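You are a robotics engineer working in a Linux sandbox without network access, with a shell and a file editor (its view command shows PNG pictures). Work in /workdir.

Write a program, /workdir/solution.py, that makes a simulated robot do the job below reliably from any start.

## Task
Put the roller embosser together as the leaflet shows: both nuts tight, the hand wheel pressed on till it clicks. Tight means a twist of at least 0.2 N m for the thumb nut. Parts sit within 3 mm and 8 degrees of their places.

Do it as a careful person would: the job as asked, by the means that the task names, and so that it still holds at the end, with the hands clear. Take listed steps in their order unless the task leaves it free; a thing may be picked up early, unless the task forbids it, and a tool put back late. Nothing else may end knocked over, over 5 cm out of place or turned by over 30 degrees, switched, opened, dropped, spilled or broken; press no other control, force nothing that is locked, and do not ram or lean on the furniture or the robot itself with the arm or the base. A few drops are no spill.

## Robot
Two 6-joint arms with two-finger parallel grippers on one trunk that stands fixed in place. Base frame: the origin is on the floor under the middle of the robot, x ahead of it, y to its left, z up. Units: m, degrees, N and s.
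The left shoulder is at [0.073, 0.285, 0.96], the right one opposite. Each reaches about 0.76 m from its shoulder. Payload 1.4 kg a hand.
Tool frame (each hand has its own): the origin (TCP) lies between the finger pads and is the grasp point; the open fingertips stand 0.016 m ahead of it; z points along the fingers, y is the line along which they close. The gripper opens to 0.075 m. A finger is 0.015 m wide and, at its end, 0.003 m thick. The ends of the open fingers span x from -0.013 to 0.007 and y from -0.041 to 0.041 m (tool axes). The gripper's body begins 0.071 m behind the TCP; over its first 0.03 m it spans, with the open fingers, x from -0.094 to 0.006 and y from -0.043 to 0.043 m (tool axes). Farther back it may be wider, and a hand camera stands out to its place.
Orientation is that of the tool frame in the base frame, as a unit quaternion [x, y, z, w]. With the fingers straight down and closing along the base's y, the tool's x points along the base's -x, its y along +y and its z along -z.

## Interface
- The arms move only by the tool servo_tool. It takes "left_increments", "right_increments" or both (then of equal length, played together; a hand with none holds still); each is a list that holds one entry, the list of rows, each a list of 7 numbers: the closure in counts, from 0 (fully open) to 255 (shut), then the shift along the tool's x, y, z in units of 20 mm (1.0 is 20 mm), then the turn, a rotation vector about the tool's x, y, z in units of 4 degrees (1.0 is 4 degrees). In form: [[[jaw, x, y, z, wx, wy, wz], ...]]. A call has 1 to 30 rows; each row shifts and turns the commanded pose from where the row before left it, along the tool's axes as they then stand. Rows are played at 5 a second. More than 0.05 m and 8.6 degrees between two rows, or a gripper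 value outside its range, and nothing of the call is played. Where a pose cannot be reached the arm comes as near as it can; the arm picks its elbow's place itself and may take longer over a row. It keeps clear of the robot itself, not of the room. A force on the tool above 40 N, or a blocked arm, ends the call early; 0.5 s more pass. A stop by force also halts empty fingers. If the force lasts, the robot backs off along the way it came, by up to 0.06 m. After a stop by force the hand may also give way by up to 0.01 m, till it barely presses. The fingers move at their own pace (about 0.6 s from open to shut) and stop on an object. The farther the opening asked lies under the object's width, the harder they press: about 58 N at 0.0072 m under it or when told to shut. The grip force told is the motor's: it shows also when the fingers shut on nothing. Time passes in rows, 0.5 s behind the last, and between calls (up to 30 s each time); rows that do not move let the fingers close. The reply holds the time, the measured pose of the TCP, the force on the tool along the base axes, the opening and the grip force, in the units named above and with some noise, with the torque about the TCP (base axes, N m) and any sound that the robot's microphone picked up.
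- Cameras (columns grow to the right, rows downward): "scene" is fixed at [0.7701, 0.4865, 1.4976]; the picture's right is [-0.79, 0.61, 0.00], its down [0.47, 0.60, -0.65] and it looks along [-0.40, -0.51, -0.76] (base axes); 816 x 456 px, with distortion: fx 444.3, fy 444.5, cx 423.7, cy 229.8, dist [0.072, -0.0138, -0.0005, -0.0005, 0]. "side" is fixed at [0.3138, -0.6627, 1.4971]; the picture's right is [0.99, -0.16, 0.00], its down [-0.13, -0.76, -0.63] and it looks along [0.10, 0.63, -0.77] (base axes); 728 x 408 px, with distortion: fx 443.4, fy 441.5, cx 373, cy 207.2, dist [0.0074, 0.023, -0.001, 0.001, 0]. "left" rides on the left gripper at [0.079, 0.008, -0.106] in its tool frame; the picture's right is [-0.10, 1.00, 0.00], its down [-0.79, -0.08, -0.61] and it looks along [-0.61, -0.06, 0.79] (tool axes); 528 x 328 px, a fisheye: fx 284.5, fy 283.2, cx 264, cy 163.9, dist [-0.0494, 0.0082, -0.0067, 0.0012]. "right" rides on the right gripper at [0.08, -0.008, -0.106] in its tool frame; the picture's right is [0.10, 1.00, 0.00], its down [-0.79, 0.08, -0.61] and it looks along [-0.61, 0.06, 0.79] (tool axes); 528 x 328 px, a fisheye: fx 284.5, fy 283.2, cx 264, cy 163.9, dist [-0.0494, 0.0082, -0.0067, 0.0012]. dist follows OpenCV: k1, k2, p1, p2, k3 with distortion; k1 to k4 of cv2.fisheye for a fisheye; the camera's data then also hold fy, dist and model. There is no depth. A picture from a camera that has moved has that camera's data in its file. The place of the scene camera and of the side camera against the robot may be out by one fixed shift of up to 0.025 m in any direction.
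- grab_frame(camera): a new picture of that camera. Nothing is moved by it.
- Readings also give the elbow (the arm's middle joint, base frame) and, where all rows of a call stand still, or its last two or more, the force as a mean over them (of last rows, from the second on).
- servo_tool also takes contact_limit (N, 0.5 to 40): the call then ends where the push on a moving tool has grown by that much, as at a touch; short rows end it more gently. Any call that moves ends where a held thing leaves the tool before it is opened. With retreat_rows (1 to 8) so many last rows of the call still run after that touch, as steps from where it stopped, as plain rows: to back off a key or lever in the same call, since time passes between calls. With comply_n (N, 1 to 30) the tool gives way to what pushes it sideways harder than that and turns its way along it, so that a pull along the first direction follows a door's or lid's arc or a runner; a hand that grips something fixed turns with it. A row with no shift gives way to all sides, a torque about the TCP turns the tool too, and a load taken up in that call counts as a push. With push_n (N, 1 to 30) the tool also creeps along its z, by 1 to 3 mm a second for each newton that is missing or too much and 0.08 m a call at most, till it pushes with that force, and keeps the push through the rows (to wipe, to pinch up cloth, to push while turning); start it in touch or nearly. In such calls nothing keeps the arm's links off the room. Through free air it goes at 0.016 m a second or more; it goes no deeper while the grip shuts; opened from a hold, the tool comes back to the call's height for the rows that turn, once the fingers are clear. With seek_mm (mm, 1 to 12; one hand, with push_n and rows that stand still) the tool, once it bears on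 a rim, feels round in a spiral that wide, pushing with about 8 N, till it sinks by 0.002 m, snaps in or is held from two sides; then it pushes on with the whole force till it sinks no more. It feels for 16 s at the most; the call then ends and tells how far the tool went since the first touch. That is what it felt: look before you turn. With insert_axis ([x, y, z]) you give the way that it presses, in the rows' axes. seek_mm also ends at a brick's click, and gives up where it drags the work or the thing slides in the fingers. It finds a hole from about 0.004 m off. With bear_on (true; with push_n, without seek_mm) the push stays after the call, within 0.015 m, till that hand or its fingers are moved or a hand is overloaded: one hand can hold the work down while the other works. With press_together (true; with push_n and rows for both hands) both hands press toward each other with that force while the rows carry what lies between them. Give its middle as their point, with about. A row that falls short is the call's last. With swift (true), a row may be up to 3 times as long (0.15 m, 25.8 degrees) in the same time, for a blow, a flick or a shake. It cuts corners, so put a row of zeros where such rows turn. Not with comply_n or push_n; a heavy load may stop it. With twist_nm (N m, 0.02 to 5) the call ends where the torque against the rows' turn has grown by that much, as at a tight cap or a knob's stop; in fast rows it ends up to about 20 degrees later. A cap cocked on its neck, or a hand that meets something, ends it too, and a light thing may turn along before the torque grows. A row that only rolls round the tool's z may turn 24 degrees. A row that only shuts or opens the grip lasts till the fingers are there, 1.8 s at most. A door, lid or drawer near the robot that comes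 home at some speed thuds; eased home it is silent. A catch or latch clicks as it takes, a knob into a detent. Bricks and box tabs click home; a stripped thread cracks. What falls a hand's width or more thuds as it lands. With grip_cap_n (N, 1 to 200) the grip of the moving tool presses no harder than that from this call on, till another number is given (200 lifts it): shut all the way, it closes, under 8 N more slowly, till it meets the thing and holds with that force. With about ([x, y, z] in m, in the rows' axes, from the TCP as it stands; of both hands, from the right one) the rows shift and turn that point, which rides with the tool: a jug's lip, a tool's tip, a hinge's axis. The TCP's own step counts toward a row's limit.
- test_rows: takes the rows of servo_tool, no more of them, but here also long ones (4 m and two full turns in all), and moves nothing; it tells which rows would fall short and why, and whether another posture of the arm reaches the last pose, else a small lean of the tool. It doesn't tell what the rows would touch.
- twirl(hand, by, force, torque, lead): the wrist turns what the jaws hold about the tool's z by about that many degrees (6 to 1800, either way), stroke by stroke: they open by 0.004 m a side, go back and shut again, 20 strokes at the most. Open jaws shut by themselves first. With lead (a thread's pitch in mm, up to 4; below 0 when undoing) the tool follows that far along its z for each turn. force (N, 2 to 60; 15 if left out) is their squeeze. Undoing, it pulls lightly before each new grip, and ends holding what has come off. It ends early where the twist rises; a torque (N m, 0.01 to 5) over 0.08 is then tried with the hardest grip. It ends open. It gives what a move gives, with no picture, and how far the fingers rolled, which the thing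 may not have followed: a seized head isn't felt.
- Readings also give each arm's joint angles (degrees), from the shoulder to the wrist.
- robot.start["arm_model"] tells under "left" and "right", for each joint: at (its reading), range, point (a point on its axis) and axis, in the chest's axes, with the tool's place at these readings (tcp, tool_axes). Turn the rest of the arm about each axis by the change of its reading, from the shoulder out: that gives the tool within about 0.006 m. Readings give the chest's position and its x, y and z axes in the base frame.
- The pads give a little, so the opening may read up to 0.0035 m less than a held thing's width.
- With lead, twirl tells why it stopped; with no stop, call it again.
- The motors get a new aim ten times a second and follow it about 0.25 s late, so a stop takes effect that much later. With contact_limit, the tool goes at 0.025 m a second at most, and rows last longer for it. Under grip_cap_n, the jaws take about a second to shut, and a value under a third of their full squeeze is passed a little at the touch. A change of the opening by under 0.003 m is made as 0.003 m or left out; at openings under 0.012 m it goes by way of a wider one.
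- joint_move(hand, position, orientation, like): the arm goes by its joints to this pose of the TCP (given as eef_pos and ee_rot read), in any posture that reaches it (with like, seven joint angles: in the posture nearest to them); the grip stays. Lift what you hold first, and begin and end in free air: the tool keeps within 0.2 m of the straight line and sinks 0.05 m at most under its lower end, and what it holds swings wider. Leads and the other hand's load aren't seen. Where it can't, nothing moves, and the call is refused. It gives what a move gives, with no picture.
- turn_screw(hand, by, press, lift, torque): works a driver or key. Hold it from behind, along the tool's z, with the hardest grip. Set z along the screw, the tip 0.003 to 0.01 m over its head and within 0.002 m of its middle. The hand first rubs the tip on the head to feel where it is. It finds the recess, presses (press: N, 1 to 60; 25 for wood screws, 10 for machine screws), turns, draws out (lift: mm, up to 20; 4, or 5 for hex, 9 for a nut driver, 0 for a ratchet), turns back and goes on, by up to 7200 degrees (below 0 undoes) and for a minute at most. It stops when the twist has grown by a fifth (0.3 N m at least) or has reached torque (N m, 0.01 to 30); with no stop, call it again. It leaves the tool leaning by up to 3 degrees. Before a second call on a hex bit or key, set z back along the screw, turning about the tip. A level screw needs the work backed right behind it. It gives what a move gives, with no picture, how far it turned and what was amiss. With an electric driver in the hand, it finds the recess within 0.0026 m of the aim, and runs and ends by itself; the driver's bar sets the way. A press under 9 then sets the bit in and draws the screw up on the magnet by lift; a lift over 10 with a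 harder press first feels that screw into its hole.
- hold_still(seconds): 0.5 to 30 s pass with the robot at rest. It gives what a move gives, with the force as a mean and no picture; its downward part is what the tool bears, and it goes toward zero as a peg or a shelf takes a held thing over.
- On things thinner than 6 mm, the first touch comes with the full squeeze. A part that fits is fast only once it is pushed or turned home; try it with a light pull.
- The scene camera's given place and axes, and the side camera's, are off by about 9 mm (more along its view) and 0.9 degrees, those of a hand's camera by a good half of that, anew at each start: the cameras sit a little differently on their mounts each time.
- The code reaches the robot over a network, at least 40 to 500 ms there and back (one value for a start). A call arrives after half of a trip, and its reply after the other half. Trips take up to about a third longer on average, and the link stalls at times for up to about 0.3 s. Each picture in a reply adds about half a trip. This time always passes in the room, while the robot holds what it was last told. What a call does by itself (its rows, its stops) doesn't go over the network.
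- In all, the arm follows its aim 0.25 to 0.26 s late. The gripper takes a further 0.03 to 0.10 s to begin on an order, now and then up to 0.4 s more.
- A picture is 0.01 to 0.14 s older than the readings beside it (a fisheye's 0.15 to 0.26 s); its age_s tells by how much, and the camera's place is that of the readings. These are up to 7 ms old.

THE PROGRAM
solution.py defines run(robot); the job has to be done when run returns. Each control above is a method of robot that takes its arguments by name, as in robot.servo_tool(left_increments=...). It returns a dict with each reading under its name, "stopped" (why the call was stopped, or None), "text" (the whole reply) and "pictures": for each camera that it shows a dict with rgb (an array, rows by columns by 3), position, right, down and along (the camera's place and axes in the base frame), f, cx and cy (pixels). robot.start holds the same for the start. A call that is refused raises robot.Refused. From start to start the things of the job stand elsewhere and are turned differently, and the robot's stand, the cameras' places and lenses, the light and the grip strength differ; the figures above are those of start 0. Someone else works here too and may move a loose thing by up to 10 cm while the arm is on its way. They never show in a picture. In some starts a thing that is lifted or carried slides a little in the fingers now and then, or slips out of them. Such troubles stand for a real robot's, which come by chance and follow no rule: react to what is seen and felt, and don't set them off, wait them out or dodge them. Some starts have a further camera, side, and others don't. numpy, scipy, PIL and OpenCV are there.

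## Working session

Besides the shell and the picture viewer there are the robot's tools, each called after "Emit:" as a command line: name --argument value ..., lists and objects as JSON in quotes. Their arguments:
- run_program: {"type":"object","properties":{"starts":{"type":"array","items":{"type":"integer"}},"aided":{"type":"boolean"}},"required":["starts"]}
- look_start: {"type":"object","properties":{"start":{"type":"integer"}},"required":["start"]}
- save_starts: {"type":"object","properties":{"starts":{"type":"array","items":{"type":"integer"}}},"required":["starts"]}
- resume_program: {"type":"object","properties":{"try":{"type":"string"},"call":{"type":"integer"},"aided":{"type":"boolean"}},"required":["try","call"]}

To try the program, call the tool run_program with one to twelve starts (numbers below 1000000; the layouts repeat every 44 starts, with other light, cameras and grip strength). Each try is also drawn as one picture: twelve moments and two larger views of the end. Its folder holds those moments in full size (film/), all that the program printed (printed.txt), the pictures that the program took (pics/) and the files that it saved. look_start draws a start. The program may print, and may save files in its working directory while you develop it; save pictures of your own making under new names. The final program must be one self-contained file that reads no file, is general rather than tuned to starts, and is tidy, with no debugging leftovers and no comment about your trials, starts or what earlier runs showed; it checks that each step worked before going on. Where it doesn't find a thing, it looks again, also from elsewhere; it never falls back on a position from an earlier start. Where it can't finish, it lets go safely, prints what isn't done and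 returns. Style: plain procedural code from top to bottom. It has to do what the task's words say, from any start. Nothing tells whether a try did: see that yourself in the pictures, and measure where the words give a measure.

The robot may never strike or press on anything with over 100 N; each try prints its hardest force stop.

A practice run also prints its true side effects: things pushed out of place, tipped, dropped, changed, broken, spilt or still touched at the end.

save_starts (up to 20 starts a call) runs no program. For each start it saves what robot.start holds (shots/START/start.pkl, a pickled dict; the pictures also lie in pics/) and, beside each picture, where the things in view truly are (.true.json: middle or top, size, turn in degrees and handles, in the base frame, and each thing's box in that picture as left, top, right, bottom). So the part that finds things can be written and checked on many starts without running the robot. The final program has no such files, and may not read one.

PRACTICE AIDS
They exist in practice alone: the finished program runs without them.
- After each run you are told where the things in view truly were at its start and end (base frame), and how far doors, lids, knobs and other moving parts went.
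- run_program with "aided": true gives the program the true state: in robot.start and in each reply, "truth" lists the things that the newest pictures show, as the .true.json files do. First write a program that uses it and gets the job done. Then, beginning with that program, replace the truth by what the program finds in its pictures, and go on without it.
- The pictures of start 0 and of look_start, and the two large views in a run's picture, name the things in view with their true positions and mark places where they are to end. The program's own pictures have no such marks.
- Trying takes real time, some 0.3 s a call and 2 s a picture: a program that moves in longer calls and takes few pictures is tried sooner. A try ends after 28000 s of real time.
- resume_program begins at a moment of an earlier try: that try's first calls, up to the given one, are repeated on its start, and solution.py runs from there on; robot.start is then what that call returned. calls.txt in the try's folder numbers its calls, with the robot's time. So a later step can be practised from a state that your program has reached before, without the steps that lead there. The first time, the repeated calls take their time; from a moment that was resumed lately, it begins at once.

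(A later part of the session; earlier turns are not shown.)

```bash
cd /workdir; cat src/a_geom.py src/b_track.py src/c_arm.py src/d_parts.py
```

```text
import cv2
import numpy as np
from scipy.optimize import least_squares
from scipy.spatial import ConvexHull
from scipy.spatial.transform import Rotation

MM = 0.001
BEVEL = 0.8 * MM
X, Y, Z = np.eye(3)


# ---------------------------------------------------------------- poses (4 x 4 matrices)

def pose(rotation=None, position=(0, 0, 0)):
    result = np.eye(4)
    if rotation is not None:
        result[:3, :3] = rotation
    result[:3, 3] = position
    return result


def shift(x=0.0, y=0.0, z=0.0):
    return pose(None, (x, y, z))


def spin(rotation_vector):
    return cv2.Rodrigues(np.asarray(rotation_vector, float))[0]


def turn(axis, degrees):
    return pose(spin(np.asarray(axis) * np.radians(degrees)))


def spin_of(rotation):
    return Rotation.from_matrix(rotation[:3, :3]).as_rotvec()


def inverse(a):
    return pose(a[:3, :3].T, -a[:3, :3].T @ a[:3, 3])


def apply(a, points):
    return np.asarray(points) @ a[:3, :3].T + a[:3, 3]


def unit(vectors):
    return vectors / np.maximum(np.linalg.norm(vectors, axis=-1, keepdims=True), 1e-12)


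def nudged(a, step, pivot=None):
    """Pose a, shifted by step[:3] and turned by step[3:] about the pivot (its own origin by default)."""
    pivot = a[:3, 3] if pivot is None else pivot
    rotation = spin(step[3:6])
    return pose(rotation @ a[:3, :3], pivot + rotation @ (a[:3, 3] - pivot) + step[:3])


def gap(a, b, pivot=None):
    """The step that takes pose a to pose b, as nudged takes it."""
    pivot = a[:3, 3] if pivot is None else pivot
    change = b @ inverse(a)
    return np.r_[apply(change, pivot) - pivot, spin_of(change)]


def apart(a, b):
    """Distance (m) and angle (degrees) between two poses."""
    step = gap(a, b)
    return np.linalg.norm(step[:3]), np.degrees(np.linalg.norm(step[3:]))


def angle_between(u, v):
    return np.degrees(np.arccos(np.clip(unit(u) @ unit(v), -1, 1)))


def heading(vector):
    return np.degrees(np.arctan2(vector[1], vector[0]))


def skew(v):
    return np.array([[0, -v[2], v[1]], [v[2], 0, -v[0]], [-v[1], v[0], 0.0]])


# ---------------------------------------------------------------- shapes made of boxes and rods

def hull_planes(corners):
    return np.unique(ConvexHull(corners).equations.round(7), axis=0)


def distance_to(pieces, points):
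    """How far (at least) each point is from the nearest of the convex pieces; below 0 inside one."""
    return np.min([(points @ planes[:, :3].T + planes[:, 3]).max(-1) for planes in pieces], axis=0)


def blocked(pieces, points, eye, margin=-0.12 * MM, spared=0.0):
    """Which points have a convex piece, grown by the margin, between them and the eye and not just next to them."""
    found = np.zeros(len(points), bool)
    least = spared / np.linalg.norm(points - eye, axis=1)
    for planes in pieces:
        start = planes[:, :3] @ points.T + (planes[:, 3:] - margin)
        slope = (planes[:, :3] @ eye + planes[:, 3] - margin)[:, None] - start
        slope[np.abs(slope) < 1e-12] = 1e-12
        where = -start / slope
        found |= np.maximum(np.where(slope < 0, where, 0).max(0), least) < np.where(slope > 0, where, 1).min(0)
    return found


def circle(axis, centre, radius, count):
    """Points on a circle round a coordinate axis, and their tangents."""
    u, v = np.eye(3)[(axis + 1) % 3], np.eye(3)[(axis + 2) % 3]
    angles = (np.arange(count)[:, None] + 0.5) * 2 * np.pi / count
    return centre + radius * (np.cos(angles) * u + np.sin(angles) * v), np.cos(angles) * v - np.sin(angles) * u


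def spaced(low, high, step):
    count = max(1, int(round((high - low) / step)))
    return low + (np.arange(count) + 0.5) * (high - low) / count


def make_shape(boxes=(), rods=(), holes=(), step=1.0):
    """Boxes (x0, x1, y0, y1, z0, z1), rods (axis, start, length, radius), holes (axis, centre, radius), in mm."""
    boxes = [np.sort(np.reshape(box, (3, 2)) * MM, axis=1) for box in boxes]
    rods = [(axis, np.array(start) * MM, length * MM, radius * MM) for axis, start, length, radius in rods]
    step *= MM
    corners = [np.stack(np.meshgrid(*box), -1).reshape(-1, 3) for box in boxes]
    corners += [np.vstack([circle(axis, start + end * np.eye(3)[axis], radius, 16 + int(radius / MM))[0] for end in (0, length)])
                for axis, start, length, radius in rods]
    pieces = [hull_planes(c) for c in corners]
    points, tangents, asides, skin, normals = [], [], [], [], []
    for box in boxes:
        for axis in range(3):
            u, v = (axis + 1) % 3, (axis + 2) % 3
            for a in box[u]:
                for b in box[v]:
                    line = np.zeros((len(spaced(*box[axis], step)), 3))
                    line[:, axis], line[:, u], line[:, v] = spaced(*box[axis], step), a, b
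                    points.append(line)
                    tangents.append(np.eye(3)[[axis] * len(line)])
                    asides.append(np.eye(3)[[u] * len(line)])
            for side, outward in zip(box[axis], (-1, 1)):
                grid = np.stack(np.meshgrid(spaced(*box[u], 2 * step), spaced(*box[v], 2 * step)), -1).reshape(-1, 2)
                face = np.full((len(grid), 3), side)
                face[:, [u, v]] = grid
                skin.append(face)
                normals.append(outward * np.eye(3)[[axis] * len(face)])
    for axis, start, length, radius in rods:
        along = np.eye(3)[axis]
        for end, outward in ((0, -1), (length, 1)):
            ring, tangent = circle(axis, start + end * along, radius, max(12, int(6.3 * radius / step)))
            points.append(ring)
            tangents.append(tangent)
            asides.append(np.tile(along, (len(ring), 1)))
            for share in (0.5, 0.8):
                skin.append(circle(axis, start + end * along, share * radius, max(6, int(2 * radius / step)))[0])
                normals.append(np.tile(outward * along, (len(skin[-1]), 1)))
        for place in spaced(0, length, 2 * step):
            ring, tangent = circle(axis, start + place * along, radius, max(8, int(3 * radius / step)))
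            skin.append(ring)
            normals.append(np.cross(tangent, along))
    points, tangents, asides = np.vstack(points), np.vstack(tangents), np.vstack(asides)
    across = np.cross(tangents, asides)
    quarters = np.array([a * asides + b * across for a in (-1, 1) for b in (-1, 1)])
    filled = np.array([distance_to(pieces, points + 0.25 * MM * quarter) < 0 for quarter in quarters])
    outward = -(quarters * filled[:, :, None]).sum(0) * (filled.sum(0) == 1)[:, None]
    points, tangents, outward = [values[filled.sum(0) % 2 == 1] for values in (points, tangents, outward)]
    for axis, centre, radius in holes:
        ring, tangent = circle(axis, np.array(centre) * MM, radius * MM, 20)
        points, tangents, outward = np.vstack([points, ring]), np.vstack([tangents, tangent]), np.vstack([outward, 0 * ring])
    skin, normals = np.vstack(skin), np.vstack(normals)
    bare = distance_to(pieces, skin + 0.3 * MM * normals) > 0
    return {"pieces": pieces, "points": points, "tangents": tangents, "outward": outward, "rods": rods, "step": step,
            "corners": np.vstack(corners), "radius": np.linalg.norm(np.vstack(corners), axis=1).max(), "skin": skin[bare], "normals": normals[bare]}


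def outline(shape, eye):
    """Points and tangents on those edges of a shape that are seen from the eye (all in the shape's frame)."""
    points, tangents = [shape["points"]], [shape["tangents"]]
    for axis, start, length, radius in shape["rods"]:
        along = np.eye(3)[axis]
        toward = (eye - start) * (1 - along)
        sine = min(radius / max(np.linalg.norm(toward), 1e-9), 1.0)
        for side in (-1, 1):
            offset = radius * (sine * unit(toward) + side * np.sqrt(1 - sine ** 2) * np.cross(along, unit(toward)))
            points.append(start + offset + spaced(0, length, shape["step"])[:, None] * along)
            tangents.append(np.tile(along, (len(points[-1]), 1)))
    points, tangents = np.vstack(points), np.vstack(tangents)
    seen = ~blocked(shape["pieces"], points, eye)
    sideways = unit(np.cross(shape["tangents"], eye - shape["points"]))
    reach = (sideways * shape["outward"]).sum(1, keepdims=True)
    points[:len(reach)] -= BEVEL * sideways * np.sign(reach) * np.maximum(np.abs(reach) - 1, 0.29 * np.abs(reach))
    return points[seen], tangents[seen]


# ---------------------------------------------------------------- pictures

def project(lens, points, with_slope=False):
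    """Pixels of points given in the frame of a fisheye camera, and optionally d(pixel) / d(point)."""
    x, y, z = points[:, 0], points[:, 1], points[:, 2]
    radius = np.maximum(np.hypot(x, y), 1e-9)
    angle = np.minimum(np.arctan2(radius, z), 1.35)
    k = lens["dist"]
    a2 = angle ** 2
    scale = angle * (1 + a2 * (k[0] + a2 * (k[1] + a2 * (k[2] + a2 * k[3])))) / radius
    focal = np.array([lens["f"], lens["fy"]])
    pixels = points[:, :2] * scale[:, None] * focal + [lens["cx"], lens["cy"]]
    if not with_slope:
        return pixels
    growth = (1 + a2 * (3 * k[0] + a2 * (5 * k[1] + a2 * (7 * k[2] + a2 * 9 * k[3])))) / (radius ** 2 + z ** 2)
    outward = points[:, :2] / radius[:, None]
    slope = np.zeros((len(points), 2, 3))
    slope[:, :, :2] = scale[:, None, None] * np.eye(2) + (growth * z - scale)[:, None, None] * outward[:, :, None] * outward[:, None, :]
    slope[:, :, 2] = -(growth * radius)[:, None] * outward
    return pixels, slope * focal[:, None]


def sight_lines(lens, pixels):
    """Unit directions, in the camera's frame, of the given pixels."""
    flat = (np.reshape(pixels, (-1, 2)) - [lens["cx"], lens["cy"]]) / [lens["f"], lens["fy"]]
    bent = np.maximum(np.linalg.norm(flat, axis=1), 1e-9)
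    angles = np.linspace(0, 1.35, 300)
    table = angles * np.polyval(np.r_[lens["dist"][3::-1], 1], angles ** 2)
    angle = np.interp(bent, table, angles)
    return np.c_[flat * (np.sin(angle) / bent)[:, None], np.cos(angle)]


def sample(image, pixels):
    """The image's values at an array of (column, row) places."""
    flat = np.reshape(pixels, (-1, 2)).astype(np.float32)
    padded = np.resize(flat, ((len(flat) // 1024 + 1) * 1024, 2)).reshape(-1, 1024, 2)
    values = cv2.remap(image, padded, None, cv2.INTER_LINEAR, borderMode=cv2.BORDER_REPLICATE)
    return values.reshape((-1,) + image.shape[2:])[:len(flat)].reshape(pixels.shape[:-1] + image.shape[2:])


def in_picture(view, pixels, border=3):
    rows, columns = view["rgb"].shape[:2]
    return (pixels > border).all(-1) & (pixels < [columns - 1 - border, rows - 1 - border]).all(-1)


def edge_images(rgb):
    """A picture's colour gradients, and the gain that brings their grain to the size 1."""
    light = rgb.astype(np.float32) / 255
    smooth = cv2.GaussianBlur(light ** 1.35, (0, 0), 0.7)
    gradients = np.dstack([cv2.Scharr(smooth, -1, 1, 0), cv2.Scharr(smooth, -1, 0, 1)])
    gain = (cv2.GaussianBlur(light.max(2), (0, 0), 1.5) + 0.05) ** -0.85
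    grain = max(np.median((np.linalg.norm(gradients, axis=2) * gain)[light.max(2) >= min(0.15, light.max())]), 0.2)
    return {"gradients": (gradients * 2000).astype(np.int16), "gain": gain / grain / 2000, "lines": None}


def given_pose(picture):
    axes = np.array([picture["right"], picture["down"], picture["along"]]).T
    return pose(Rotation.from_matrix(axes).as_matrix(), picture["position"])


def line_field(view, blur):
    """For each pixel, the doubled direction of the edge there, as long as the edge is clear (0 to 1)."""
    if view["lines"] is None:
        scaled = view["gradients"] * view["gain"][:, :, None]
        dx, dy = scaled[:, :, :3], scaled[:, :, 3:]
        xx, yy, xy = (dx * dx).sum(2), (dy * dy).sum(2), (dx * dy).sum(2)
        view["lines"] = np.dstack([xx - yy, 2 * xy]) / (xx + yy + 12)[:, :, None]
    return cv2.GaussianBlur(view["lines"], (0, 0), blur)


def drawn_edges(view, in_camera, points, tangents, step):
    """Edge points as a view shows them: places in the camera's frame, pixels, normals and lengths in pixels."""
    points, tangents = apply(in_camera, points), tangents @ in_camera[:3, :3].T
    pixels, slope = project(view["lens"], points, True)
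    along = np.einsum("nij,nj->ni", slope, tangents)
    length = np.linalg.norm(along, axis=1)
    keep = in_picture(view, pixels) & (length * np.linalg.norm(points, axis=1) > 0.15 * view["lens"]["f"]) & (points[:, 2] > 0.01)
    normals = unit(along[keep][:, ::-1] * [1, -1])
    return {"points": points[keep], "pixels": pixels[keep], "normals": normals, "length": np.minimum(length[keep] * step, 4.0),
            "drift": slope[keep], "slope": np.einsum("ni,nij->nj", normals, slope[keep])}


def match_edges(view, edges, reach):
    """For each edge point, how far along its normal the picture's edge lies (pixels), and how sure that is."""
    offsets = np.arange(-reach - 1, reach + 1.01, 0.5)
    normals = edges["normals"][:, None, :]
    places = edges["pixels"][:, None, :] + offsets[:, None] * normals
    aside = 0.6 * normals[..., ::-1] * [1, -1]
    gradients = sample(view["gradients"], places + aside) / np.float32(2) + sample(view["gradients"], places - aside) / np.float32(2)
    dx, dy = gradients[..., :3], gradients[..., 3:]
    nx, ny = normals[..., :1].astype(np.float32), normals[..., 1:].astype(np.float32)
    across, along = np.linalg.norm(dx * nx + dy * ny, axis=2), np.linalg.norm(dx * ny - dy * nx, axis=2)
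    left, middle, right = across[:, :-2], across[:, 1:-1], across[:, 2:]
    strength = middle * sample(view["gain"], places[:, 1:-1])
    peak = (middle >= left) & (middle > right) & (middle > 1.8 * along[:, 1:-1]) & (strength > 1.3)
    sure = peak * strength ** 2 / (strength ** 2 + 16)
    best = np.argmax(sure * np.exp(-0.5 * (offsets[1:-1] / (0.6 * reach)) ** 2), axis=1)
    pick = np.arange(len(best)), best
    bend = np.minimum(left[pick] - 2 * middle[pick] + right[pick], -1e-6)
    return offsets[1:-1][best] + np.clip(0.25 * (left[pick] - right[pick]) / bend, -0.3, 0.3), sure[pick]


# ---------------------------------------------------------------- the arms' kinematics

DOWN = np.diag([-1.0, 1.0, -1.0])
SHOULDER_OUT, UPPER_ARM, WRIST = 0.020, 0.264, 0.074
FOREARM, FOREARM_KINK = np.hypot(0.245, 0.060), np.arctan2(0.060, 0.245)
HAND = np.array([0.044, 0.0, 0.1663])
# Joints: swing, shoulder, elbow, wrist pitch, wrist yaw, roll.
JOINT_LOW = np.radians([-110, -40, 36, -84, -80, -114])
JOINT_HIGH = np.radians([110, 110, 168, 84, 80, 114])
# An arm's error: offsets of the six joints, sag of shoulder, elbow and wrist, shift and tilt of its base.
USUAL_ERROR = np.r_[np.zeros(6), np.radians([0.5, 0, 1.2]), np.zeros(3), np.radians([0, -0.8])]
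ERROR_SPREAD = np.r_[np.radians([0.6, 0.7, 0.8, 3.5, 2, 3, 0.5, 1.2, 0.8]), 0.03, 0.01, 0.01, np.radians([0.3, 0.5])]


def tool_at(arm, joints):
    """Tool poses for joint angles (one set or an array of sets)."""
    swing, shoulder, elbow, pitch, yaw, roll = np.moveaxis(np.asarray(joints, float), -1, 0)
    fore, link = shoulder + elbow - FOREARM_KINK, shoulder + elbow + pitch
    out = SHOULDER_OUT + UPPER_ARM * np.sin(shoulder) + FOREARM * np.sin(fore) + WRIST * np.sin(link)
    up = UPPER_ARM * np.cos(shoulder) + FOREARM * np.cos(fore) + WRIST * np.cos(link)
    rotation = (Rotation.from_euler("ZYX", np.stack([swing, link - np.pi, yaw], -1))
                * Rotation.from_rotvec(-roll[..., None] * Z)).as_matrix() @ DOWN
    tools = np.zeros(np.shape(swing) + (4, 4))
    tools[..., :3, :3], tools[..., 3, 3] = rotation, 1
    tools[..., :3, 3] = arm["shoulder"] + np.stack([out * np.cos(swing), out * np.sin(swing), up], -1) + rotation @ HAND
    return tools


def joints_at(arm, tools):
    """Joint angles for tool poses; for a pose beyond the reach the elbow's angle goes on falling."""
    rotation = tools[..., :3, :3] @ DOWN
    x, y, up = np.moveaxis(tools[..., :3, 3] - tools[..., :3, :3] @ HAND - arm["shoulder"], -1, 0)
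    swing = np.arctan2(y, x)
    cosine, sine = np.cos(swing)[..., None], np.sin(swing)[..., None]
    ahead = cosine * rotation[..., 0, :] + sine * rotation[..., 1, :]
    aside = cosine * rotation[..., 1, :] - sine * rotation[..., 0, :]
    link = np.pi + np.arctan2(ahead[..., 2], rotation[..., 2, 2])
    out, up = np.hypot(x, y) - SHOULDER_OUT - WRIST * np.sin(link), up - WRIST * np.cos(link)
    stretch = (out ** 2 + up ** 2 - UPPER_ARM ** 2 - FOREARM ** 2) / (2 * UPPER_ARM * FOREARM)
    bend = np.arccos(np.clip(stretch, -1, 1))
    shoulder = np.arctan2(out, up) - np.arctan2(FOREARM * np.sin(bend), UPPER_ARM + FOREARM * np.cos(bend))
    elbow = bend + FOREARM_KINK
    return np.stack([swing, shoulder, elbow - 3 * np.maximum(stretch - 1, 0), link - shoulder - elbow,
                     -np.arcsin(np.clip(aside[..., 2], -1, 1)), -np.arctan2(aside[..., 0], aside[..., 1])], -1)


def joint_errors(error, joints):
    """What the readings of the joints miss: a fixed offset each, and sag under the arm's weight."""
    upper, fore, link = np.moveaxis(np.sin(np.cumsum(joints[..., 1:4], -1) - [0, FOREARM_KINK, 0]), -1, 0)
    sag = np.stack([upper + 0.6 * fore + 0.4 * link - 0.9, fore + 0.6 * link - 0.9, link - 0.3], -1) * error[6:9]
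    return error[:6] + sag @ np.eye(6)[1:4]


def base_error(arm, error):
    return nudged(np.eye(4), np.r_[error[9:14], 0], arm["shoulder"])


def true_tool(arm, read, error=None):
    """Where the tool is when it reads so."""
    error = arm["error"] if error is None else error
    joints = joints_at(arm, read)
    return base_error(arm, error) @ tool_at(arm, joints + joint_errors(error, joints))


def read_joints(arm, tools):
    """The joint readings at which the tool truly has these poses."""
    joints = joints_at(arm, inverse(base_error(arm, arm["error"])) @ tools)
    return joints - joint_errors(arm["error"], joints - arm["error"][:6])


def joint_room(arm, tools):
    """How far (degrees) the joint nearest to its end is from it, both as read and in truth."""
    both = np.stack([read_joints(arm, tools), joints_at(arm, tools)])
    return np.degrees(np.minimum(both - JOINT_LOW, JOINT_HIGH - both).min((0, -1)))


def tip_error(arm, error):
    read = tool_at(arm, np.radians([-120 * arm["shoulder"][1] / 3, 25, 90, 60, 0, 0]))
    return (true_tool(arm, read, error) - read)[:3, 3]


def usual_error(arm, wrist_offsets=(0, 0, 0)):
    error = USUAL_ERROR + np.r_[0, 0, 0, wrist_offsets, np.zeros(8)]
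    error[9:12] = -tip_error(arm, error)
    return error


def first_error_weights(arm):
    """The errors are small, and they nearly cancel at the fingertips in the middle of the work space."""
    slopes = np.transpose([tip_error(arm, step) for step in np.eye(14) * 1e-4]) * 1e4
    return np.diag(ERROR_SPREAD ** -2.0) + slopes.T @ slopes / (4 * MM) ** 2


# ---------------------------------------------------------------- the parts of the kit and the gripper (mm)

AXIS_Y, SLOT_X, STUD_Y = 17.5, 80.0, 21.0
BASE_TOP, SILL, POST_TOP, STUD_TOP, PIN_TOP = 12.3, 24.0, 95.0, 111.4, 104.0
FEED_X, FEED_Y, FEED_TOP, FEED_PIN_TOP = 58.0, -34.5, 48.0, 56.5
ROLLERS, COLLAR = ("rubber", "flower"), 7 * MM
MAT_HALF, MAT_RIM, MAT_THICKNESS = np.array([150.0, 380.0]), 6.0, 9.0


def frame_shape():
    """The origin is under the middle of the base; x runs toward the hand wheel, y away from the feed plate."""
    boxes, rods = [(-94, 94, -62, 62.5, 0, BASE_TOP)], []
    for s in (-1, 1):
        boxes.append((s * 73.8, s * 86.2, AXIS_Y - 11.3, AXIS_Y + 11.3, BASE_TOP, SILL))
        boxes.append((s * 52, s * 64, FEED_Y - 11.8, FEED_Y + 11.8, BASE_TOP, FEED_TOP))
        rods.append((2, (s * FEED_X, FEED_Y, FEED_TOP), FEED_PIN_TOP - FEED_TOP, 1.9))
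        for t in (-1, 1):
            boxes.append((s * 73.8, s * 86.2, AXIS_Y + t * 11.3, AXIS_Y + t * 30.1, BASE_TOP, POST_TOP))
            top, radius = (STUD_TOP, 2.8) if s == t else (PIN_TOP, 2.2)
            rods.append((2, (s * SLOT_X, AXIS_Y + t * STUD_Y, POST_TOP), top - POST_TOP, radius))
    return make_shape(boxes, rods, step=2)


def slider_shape(height, upper_groove, lower_groove):
    boxes = [(-9.5, 9.5, -5.5, 5.5, lower_groove - height / 2, height / 2 - upper_groove)]
    for t in (-1, 1):
        boxes.append((-9.5, 9.5, t * 5.5, t * 11, -height / 2, height / 2))
        boxes += [(s * 6.5, s * 9.5, t * 11, t * 16, -height / 2, height / 2) for s in (-1, 1)]
    return make_shape(boxes)


def roller_shape(with_stub):
    rods = [(0, (-92, 0, 0), 189 if with_stub else 184, 4.9), (0, (-49.5, 0, 0), 99, 15),
            (0, (-70, 0, 0), 4.5, 7), (0, (65.5, 0, 0), 4.5, 7)]
    return make_shape([], rods + [(0, (97, 0, 0), 14, 3.8)] * with_stub, step=1.5)


SHAPES = {
    "frame": frame_shape(),
    "half": slider_shape(14, 5, 0),
    "double": slider_shape(30, 5, 5),
    "pad": slider_shape(12, 0, 0),
    "rubber": roller_shape(True),
    "flower": roller_shape(False),
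    "bridge": make_shape([(-68, 68, -12, 12, -3, 3), (68, 92, -30, 30, -3, 3), (-68, -92, -30, 30, -3, 3)], [],
                         [(2, (s * SLOT_X, t * STUD_Y, z), 3.2) for s in (-1, 1) for t in (-1, 1) for z in (-3, 3)], 1.5),
    "feed": make_shape([(-66, 66, -22, 22, -5.5, -1.5), (47, 50, -22, 22, -1.5, 5.5), (-47, -50, -22, 22, -1.5, 5.5)], [],
                       [(2, (s * FEED_X, 0, z), 2.7) for s in (-1, 1) for z in (-5.5, -1.5)], 1.5),
    "nut": make_shape([], [(2, (0, 0, -5), 10, 13)], [(2, (0, 0, z), 2.8) for z in (-5, 5)]),
    "wheel": make_shape([], [(0, (-7, 0, 0), 14, 24)], [(0, (x, 0, 0), 4) for x in (-7, 7)]),
    "mat": make_shape([np.r_[np.outer(MAT_HALF - MAT_RIM, (-1, 1)).ravel(), -0.6, 0]], step=5),
    "ground": make_shape([(-900, 900, -900, 900, -99, -MAT_THICKNESS), np.r_[np.outer(MAT_HALF, (-1, 1)).ravel(), -99, 0]], step=300),
    "rests": make_shape([(50, 112, y - 5, y + 5, 0, 8) for y in (180, 320)] + [(84, 128, y - 5, y + 5, 0, 8) for y in (-320, -220)]
                        + [(x - 3, x + 3, 215, 285, 0, 5) for x in (-111, -77, -32, 2)]
                        + [(x - 3, x + 3, -205, -175, 0, 8) for x in (6, 46)], step=3),
    "stand": make_shape([(-100, 163, -450, 450, 700, 863)], step=150),
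    "leaflet": make_shape([(0, 310, -380, 140, -100, 0)], step=15),
}
LEAFLET_ON_MAT = shift(168 * MM, 0, -MAT_THICKNESS * MM) @ turn(Y, -63)
COUNTS = {"frame": 1, "bridge": 1, "rubber": 1, "flower": 1, "feed": 1, "wheel": 1, "pad": 2, "half": 4, "double": 2, "nut": 2}

# Cross sections of a finger: z, the x of its back edge, its thickness. Its front lies at x = 6.
FINGER = np.array([(16, -4.7, 2.6), (8, -13.2, 4.2), (-12, -29.8, 8.0), (-26, -45, 14.0), (-42, -94, 20.7), (-57, -94, 23)])
FINGER_CORNERS = [np.array([(x, y, z) for z, back, thickness in pair for x in (6, back) for y in (0, thickness)]) * MM
                  for pair in (FINGER[[0, 1, 2]], FINGER[[2, 3]], FINGER[[3, 4, 5]])]
FINGER_PIECES = [hull_planes(corners) for corners in FINGER_CORNERS]
GRIPPER_BODY = make_shape([(-96, 8, -48, 48, -100, -56), (-74, -14, -30, 30, -200, -100),
                           (-14, 70, -12, 12, -114, -100), (66, 98, -22, 22, -124, -92)], step=20)


def finger_ridges():
    """Points along the four long edges of a finger and across its tip."""
    z = np.r_[16:-12:-2, -12:-58:-3]
    back, thickness = [np.interp(-z, -FINGER[:, 0], FINGER[:, k]) for k in (1, 2)]
    ridges = [np.c_[x, y, z] for x in (np.full(len(z), 6), back) for y in (np.zeros(len(z)), thickness)]
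    return np.vstack(ridges + [[(x, y, 16) for x in (-2, 0.6, 3.3) for y in (0, 2.6)]]) * MM


FINGER_RIDGES = finger_ridges()


def gripper_shape(opening):
    """Convex pieces and edge points of the gripper in the tool's frame."""
    moved = [planes - np.outer(planes[:, 1], (0, 0, 0, opening / 2)) for planes in FINGER_PIECES]
    points = FINGER_RIDGES + opening / 2 * Y
    return {"pieces": moved + [planes * (1, -1, 1, 1) for planes in moved] + GRIPPER_BODY["pieces"],
            "points": np.vstack([points, points * (1, -1, 1), GRIPPER_BODY["points"], GRIPPER_BODY["corners"]])}


def finger_edges(opening):
    """Points and tangents on the outline that the fingers show to their own camera."""
    outer = np.array([(6, 0, 16), (6, 2.6, 16), (6, 8.0, -12), (6, 19.8, -40)])
    inner = np.array([(-4.7, 0, 16), (-13.2, 0, 8), (-26.5, 0.4, -8), (-36, 0.9, -20)])
    points, tangents = [], []
    for line in (outer, inner) if opening > 0.03 else (outer,):
        for a, b in zip(line[:-1], line[1:]):
            places = spaced(0, np.linalg.norm(b - a), 0.8)
            points.append((a + places[:, None] * unit(b - a)) * MM + opening / 2 * Y)
            tangents.append(np.tile(unit(b - a), (len(places), 1)))
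    points, tangents = np.vstack(points), np.vstack(tangents)
    return np.vstack([points, points * (1, -1, 1)]), np.vstack([tangents, tangents * (1, -1, 1)])
```

```bash
cd /workdir; cat src/e_fit.py src/f_find.py
```

```text
# ---------------------------------------------------------------- fitting shapes to the views

def spread_of(metres, degrees, axes=np.eye(3)):
    """The covariance of a pose that is known so well along and about the given axes."""
    both = np.kron(np.eye(2), axes)
    return both @ np.diag(np.r_[np.ones(3) * metres, np.radians(np.ones(3) * degrees)] ** 2) @ both.T


def make_thing(kind, where, spread=None):
    return {"kind": kind, "shape": SHAPES[kind], "pose": where, "spread": spread, "seat": None, "unsure": False}


STAND = make_thing("stand", np.eye(4))


def make_view(arm, picture, opening):
    view = {"rgb": picture["rgb"], "lens": {key: picture[key] for key in ("f", "fy", "cx", "cy", "dist")}, "arm": arm,
            "opening": opening, "read": given_pose(picture) @ inverse(arm["given mount"]), **edge_images(picture["rgb"])}
    view["camera"] = expected_camera(view)
    return view


def expected_camera(view, step=np.zeros(14)):
    arm = view["arm"]
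    return true_tool(arm, view["read"], arm["error"] + step) @ arm["mount"]


def hidden(view, points, others):
    """Which points the gripper or one of the other things covers."""
    mount, eye = view["arm"]["mount"], view["camera"][:3, 3]
    in_tool = apply(mount @ inverse(view["camera"]), points)
    covered = blocked(gripper_shape(view["opening"])["pieces"][:7], in_tool, mount[:3, 3], 0.7 * MM, 1.2 * MM)
    lines = unit(points - eye)
    for other in list(others) + [STAND] * int(eye[0] < 0.17):
        near = (np.linalg.norm(np.cross(lines, other["pose"][:3, 3] - eye), axis=1) < other["shape"]["radius"] + MM) & ~covered
        if near.any() and other["kind"] != "mat":
            back = inverse(other["pose"])
            covered[near] = blocked(other["shape"]["pieces"], apply(back, points[near]), apply(back, eye), 0.4 * MM, 1.5 * MM)
    return covered


def visible_outline(view, thing, others):
    """The points and tangents, in the thing's frame, of the edges that the view can show."""
    where = inverse(view["camera"]) @ thing["pose"]
    points, tangents = outline(thing["shape"], inverse(where)[:3, 3])
    keep = in_picture(view, project(view["lens"], apply(where, points)), -20)
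    keep[keep] = ~hidden(view, apply(thing["pose"], points[keep]), [other for other in others if other is not thing])
    return points[keep], tangents[keep]


def edges_of(view, thing, points, tangents):
    return drawn_edges(view, inverse(view["camera"]) @ thing["pose"], points, tangents, thing["shape"]["step"])


def edge_terms(view, edges, reach):
    """How far each edge point has to move, its weight, and how well the picture already bears it out."""
    offsets, sure = match_edges(view, edges, reach)
    weights = 0.5 * sure * edges["length"] / (1 + (offsets / (0.3 * reach)) ** 2) ** 2
    return offsets, weights, sure * np.exp(-0.5 * (offsets / 0.8) ** 2)


def adjust(views, things, reaches, others=(), cameras=None, learn=()):
    """Moves the things, the cameras (if their spread is given) and the errors of the arms in learn till the edges fit.

    Each thing gets the spread of the fit, the length of its edges in view (pixels) and the share of them that is borne out."""
    first_camera, first_arm = 6 * len(things), 6 * (len(things) + len(views))
    priors = [(thing.get("expected", thing["pose"]), np.linalg.inv(thing["spread"])) for thing in things]
    errors, outlines = [arm["error"] for arm in learn], {}
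    for turn_number, reach in enumerate(reaches):
        size = first_arm + 14 * len(learn)
        matrix, pull = np.eye(size) * 1e-6, np.zeros(size)

        def add(columns, slopes, weights, wanted):
            weighted = slopes.T * weights if weights.ndim == 1 else slopes.T @ weights
            matrix[np.ix_(columns, columns)] += weighted @ slopes
            pull[columns] += weighted @ wanted

        for j, thing in enumerate(things):
            own = np.arange(6 * j, 6 * j + 6)
            add(own, np.eye(6), priors[j][1], gap(thing["pose"], priors[j][0]))
            lengths, borne = 1e-9, 0.0
            for i, view in enumerate(views):
                if turn_number % 3 == 0:
                    outlines[i, j] = visible_outline(view, thing, others)
                edges = edges_of(view, thing, *outlines[i, j])
                if len(edges["points"]) > 5:
                    offsets, weights, agrees = edge_terms(view, edges, reach)
                    lengths, borne = lengths + edges["length"].sum(), borne + agrees @ edges["length"]
                    eye = view["camera"]
                    slopes, points = edges["slope"] @ eye[:3, :3].T, apply(eye, edges["points"])
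                    slopes = np.c_[slopes, np.cross(points - thing["pose"][:3, 3], slopes), -slopes, -np.cross(points - eye[:3, 3], slopes)]
                    columns = own if cameras is None else np.r_[own, first_camera + 6 * i + np.arange(6)]
                    add(columns, slopes[:, :len(columns)], weights, offsets)
            thing["seen"], thing["support"] = lengths, borne / lengths
        for i, view in enumerate(() if cameras is None else views):
            expected, columns, slopes = expected_camera(view), first_camera + 6 * i + np.arange(6), np.eye(6)
            for k, arm in enumerate(learn):
                if arm is view["arm"]:
                    columns = np.r_[columns, first_arm + 14 * k + np.arange(14)]
                    slopes = np.c_[slopes, np.transpose([gap(expected, expected_camera(view, step)) for step in np.eye(14) * 1e-4]) * -1e4]
            add(columns, slopes, np.linalg.inv(cameras), gap(view["camera"], expected))
        for k, arm in enumerate(learn):
            add(first_arm + 14 * k + np.arange(14), np.eye(14), arm["error weights"], errors[k] - arm["error"])
        spreads = np.linalg.inv(matrix)
        step = spreads @ pull
        for j, thing in enumerate(things):
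            thing["pose"] = nudged(thing["pose"], step[6 * j:6 * j + 6])
            thing["fit spread"] = spreads[6 * j:6 * j + 6, 6 * j:6 * j + 6]
        for i, view in enumerate(views):
            view["camera"] = nudged(view["camera"], step[first_camera + 6 * i:][:6])
        for k, arm in enumerate(learn):
            own = slice(first_arm + 14 * k, first_arm + 14 * k + 14)
            arm["error"], arm["fit weights"] = arm["error"] + step[own], np.linalg.inv(spreads[own, own])


def agreement(field, pixels, normals):
    """How well a line field bears out edges at these pixels (-1 to 1)."""
    found = sample(field, pixels)
    return found[..., 0] * (normals[..., 0] ** 2 - normals[..., 1] ** 2) + found[..., 1] * 2 * normals[..., 0] * normals[..., 1]


def find_mount(arm, views):
    """Finds where the camera sits on its hand from the fingers' outline. Returns the share of it that fits."""
    def edges_in(view, mount):
        return drawn_edges(view, inverse(mount), *finger_edges(view["opening"]), 0.8 * MM)

    mount = arm["given mount"]
    moves = np.stack(np.meshgrid(*[np.arange(-14, 14.1, 1.5) * MM] * 3), -1).reshape(-1, 3)
    scores = -np.linalg.norm(moves, axis=1)
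    for view in views:
        edges = {key: values[::4] for key, values in edges_in(view, mount).items()}
        pixels = project(view["lens"], (edges["points"] - (moves @ mount[:3, :3])[:, None]).reshape(-1, 3))
        scores = scores + agreement(line_field(view, 1.5), pixels.reshape(len(moves), -1, 2), edges["normals"]).mean(1)
    mount = shift(*moves[np.argmax(scores)]) @ mount
    for reach in (5, 4, 3, 3, 2, 2):
        matrix = np.linalg.inv(spread_of(6 * MM, 0.4))
        pull, support = matrix @ gap(mount, arm["given mount"]), []
        for view in views:
            edges = edges_in(view, mount)
            offsets, weights, agrees = edge_terms(view, edges, reach)
            slopes = -np.c_[edges["slope"] @ mount[:3, :3].T, np.cross(edges["points"], edges["slope"]) @ mount[:3, :3].T]
            matrix, pull = matrix + slopes.T * weights @ slopes / len(views), pull + slopes.T @ (weights * offsets) / len(views)
            support.append(agrees.mean())
        mount = nudged(mount, np.linalg.solve(matrix, pull))
    arm["mount"] = mount
    return max(support)


def thinned(edges, count):
    """So many of the edge points, evenly spread along the edges."""
    total = np.cumsum(edges["length"])
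    chosen = np.searchsorted(total, spaced(0, total[-1], total[-1] / count))
    return {key: values[chosen] for key, values in edges.items()}


def search_step(shown, pivot, spread, count=700):
    """The small step of things that best brings their edges onto the lines of the views. Shown holds views with edges."""
    rng, root, groups = np.random.default_rng(0), np.linalg.cholesky(spread), []
    for view, edges in shown:
        if edges["length"].sum() > 40:
            edges = thinned(edges, 120)
            drift = edges["drift"] @ view["camera"][:3, :3].T
            drift = np.dstack([drift, np.cross((apply(view["camera"], edges["points"]) - pivot)[:, None], drift)])
            groups.append((line_field(view, 2.0), edges, (drift @ root).reshape(-1, 6)))
    tries = np.vstack([np.zeros(6), rng.normal(size=(2 * count, 6))])
    for shrink in (0.5, 0.3, 0.18, 0.1, 0):
        scores = -0.004 * (tries ** 2).sum(1)
        for field, edges, drift in groups:
            scores += agreement(field, edges["pixels"] + (tries @ drift.T).reshape(len(tries), -1, 2), edges["normals"]).mean(1) / len(groups)
        best = tries[np.argsort(-scores)[:15]]
        tries = np.vstack([best, best[rng.integers(15, size=count // 2)] + shrink * rng.normal(size=(count // 2, 6))])
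    return root @ best[0]


def search_camera(view, things, others, spread):
    """Roughly aligns a view's camera with things whose places are known. The spread is that of the tool."""
    pivot = (view["camera"] @ inverse(view["arm"]["mount"]))[:3, 3]
    parts = [edges_of(view, thing, *visible_outline(view, thing, others)) for thing in things]
    edges = {key: np.concatenate([part[key] for part in parts]) for key in parts[0]}
    view["camera"] = nudged(view["camera"], -search_step([(view, edges)], pivot, spread), pivot)


def search_thing(views, thing, others):
    """Roughly aligns a thing with the views, within its spread."""
    shown = [(view, edges_of(view, thing, *visible_outline(view, thing, others))) for view in views]
    thing["pose"] = nudged(thing["pose"], search_step(shown, thing["pose"][:3, 3], thing["spread"]))


# ---------------------------------------------------------------- finding the mat

TABLE_GUESS = 0.75
CAMERA_SPREAD = spread_of(1.2 * MM, 0.3)


def on_plane(camera, lines, height):
    """Where a camera's sight lines meet a level plane."""
    lines = lines @ camera[:3, :3].T
    return camera[:3, 3] + lines * ((height - camera[2, 3]) / np.minimum(lines[:, 2], -0.02))[:, None]


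def balanced(view):
    """The picture's colours as shares of the table top's."""
    return cv2.GaussianBlur(view["rgb"], (0, 0), 0.9) / view["arm"]["white"].astype(np.float32)


def looks_green(colours):
    red, green, blue = np.moveaxis(colours, -1, 0)
    return (green > 1.15 * red) & (red > 0.42 * green) & (blue < 1.05 * green) & (green > 0.13) & (green < 0.65)


def table_samples(view):
    """A grid of pixels that may show the table, with their colours."""
    rows, columns = view["rgb"].shape[:2]
    pixels = np.stack(np.meshgrid(np.arange(2, columns, 3), np.arange(2, rows, 3)), -1).reshape(-1, 2)
    x, y, _ = on_plane(view["camera"], sight_lines(view["lens"], pixels), TABLE_GUESS).T
    pixels = pixels[(x > 0.08) & (x < 0.85) & (np.abs(y) < 0.75)]
    return pixels, cv2.GaussianBlur(view["rgb"], (0, 0), 1.0)[pixels[:, 1], pixels[:, 0]].astype(float)


def find_white(arm, views):
    """Takes the table top as this camera's white; where it is overexposed, goes by the mat."""
    colours = np.vstack([table_samples(view)[1] for view in views])
    least = colours.min(1)
    white = np.median(colours[(least > 0.45 * colours.max(1)) & (least > 0.5 * np.percentile(least, 95)) & (colours[:, 1] > 0.7 * colours[:, 0])], axis=0)
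    green = looks_green(colours / white)
    if white.max() > 240 and green.sum() > 100:
        white = np.maximum(white, np.median(colours[green], axis=0) / (0.27, 0.40, 0.345))
    arm["white"] = white


def find_mat(views):
    """A first pose of the mat and first tilts of the hands: green has to lie on the mat, and bare table beside it."""
    rng, groups = np.random.default_rng(0), []
    for view in views:
        pixels, colours = table_samples(view)
        colours = colours / view["arm"]["white"]
        mask = cv2.morphologyEx(looks_green(balanced(view)).astype(np.uint8), cv2.MORPH_OPEN, np.ones((5, 5)))
        green = mask[pixels[:, 1], pixels[:, 0]] > 0
        bare = (colours.min(1) > 0.65) & (colours.max(1) < 1.2 * colours.min(1))
        if green.sum() > 100:
            chosen = np.r_[rng.permutation(np.flatnonzero(green))[:900], rng.permutation(np.flatnonzero(bare))[:900]]
            groups.append((view, sight_lines(view["lens"], pixels[chosen]), np.where(green[chosen], 1.0, -0.5)))
    if not groups:
        return None
    arms = list({view["arm"]["hand"]: view["arm"] for view in views}.values())
    inner = (MAT_HALF - MAT_RIM / 2) * MM

    def misfit(values, softness):
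        for k, arm in enumerate(arms):
            arm["error"] = usual_error(arm, values[4 + 3 * k:7 + 3 * k])
        found = [values[4:] / 0.05, [(values[2] - TABLE_GUESS) / 0.03]]
        for view, lines, signs in groups:
            points = (on_plane(expected_camera(view), lines, values[2]) - values[:3]) @ spin(values[3] * Z)
            wrong = np.maximum((np.abs(points[:, :2]) - inner).max(1) * np.sign(signs), 0) / softness
            found.append(np.abs(signs) * wrong / np.sqrt(1 + wrong ** 2))
        return np.concatenate(found)

    middle = np.vstack([on_plane(view["camera"], lines[signs > 0], TABLE_GUESS) for view, lines, signs in groups])
    values = np.r_[np.percentile(middle[:, :2], (3, 97), axis=0).mean(0), TABLE_GUESS, np.zeros(1 + 3 * len(arms))]
    for softness in (0.04, 0.015, 0.006):
        values = least_squares(misfit, values, args=(softness,), x_scale=0.01, max_nfev=8, ftol=1e-3).x
    misfit(values, 1)
    for view in views:
        view["camera"] = expected_camera(view)
    return make_thing("mat", pose(spin(values[3] * Z), values[:3]), spread_of(0.03, (0.001, 0.001, 5)))


def align_with_mat(views, mat, arms):
    """Fits the mat, the cameras and the arms' errors to the edge of the green, in pictures that show no other edge near it."""
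    plain = []
    for view in views:
        red = np.clip(balanced(view)[:, :, :1], 0.3, 0.7)
        plain.append(dict(view, **edge_images((255 * np.dstack([red] * 3)).astype(np.uint8))))
        search_camera(plain[-1], [mat], [], spread_of(4 * MM, 1.5))
    for arm in arms:
        arm["error"] = usual_error(arm)
    adjust(plain, [mat], (4, 7, 6, 5, 4, 3, 3), [], CAMERA_SPREAD, arms)
    for view, fitted in zip(views, plain):
        view["camera"] = fitted["camera"]
```

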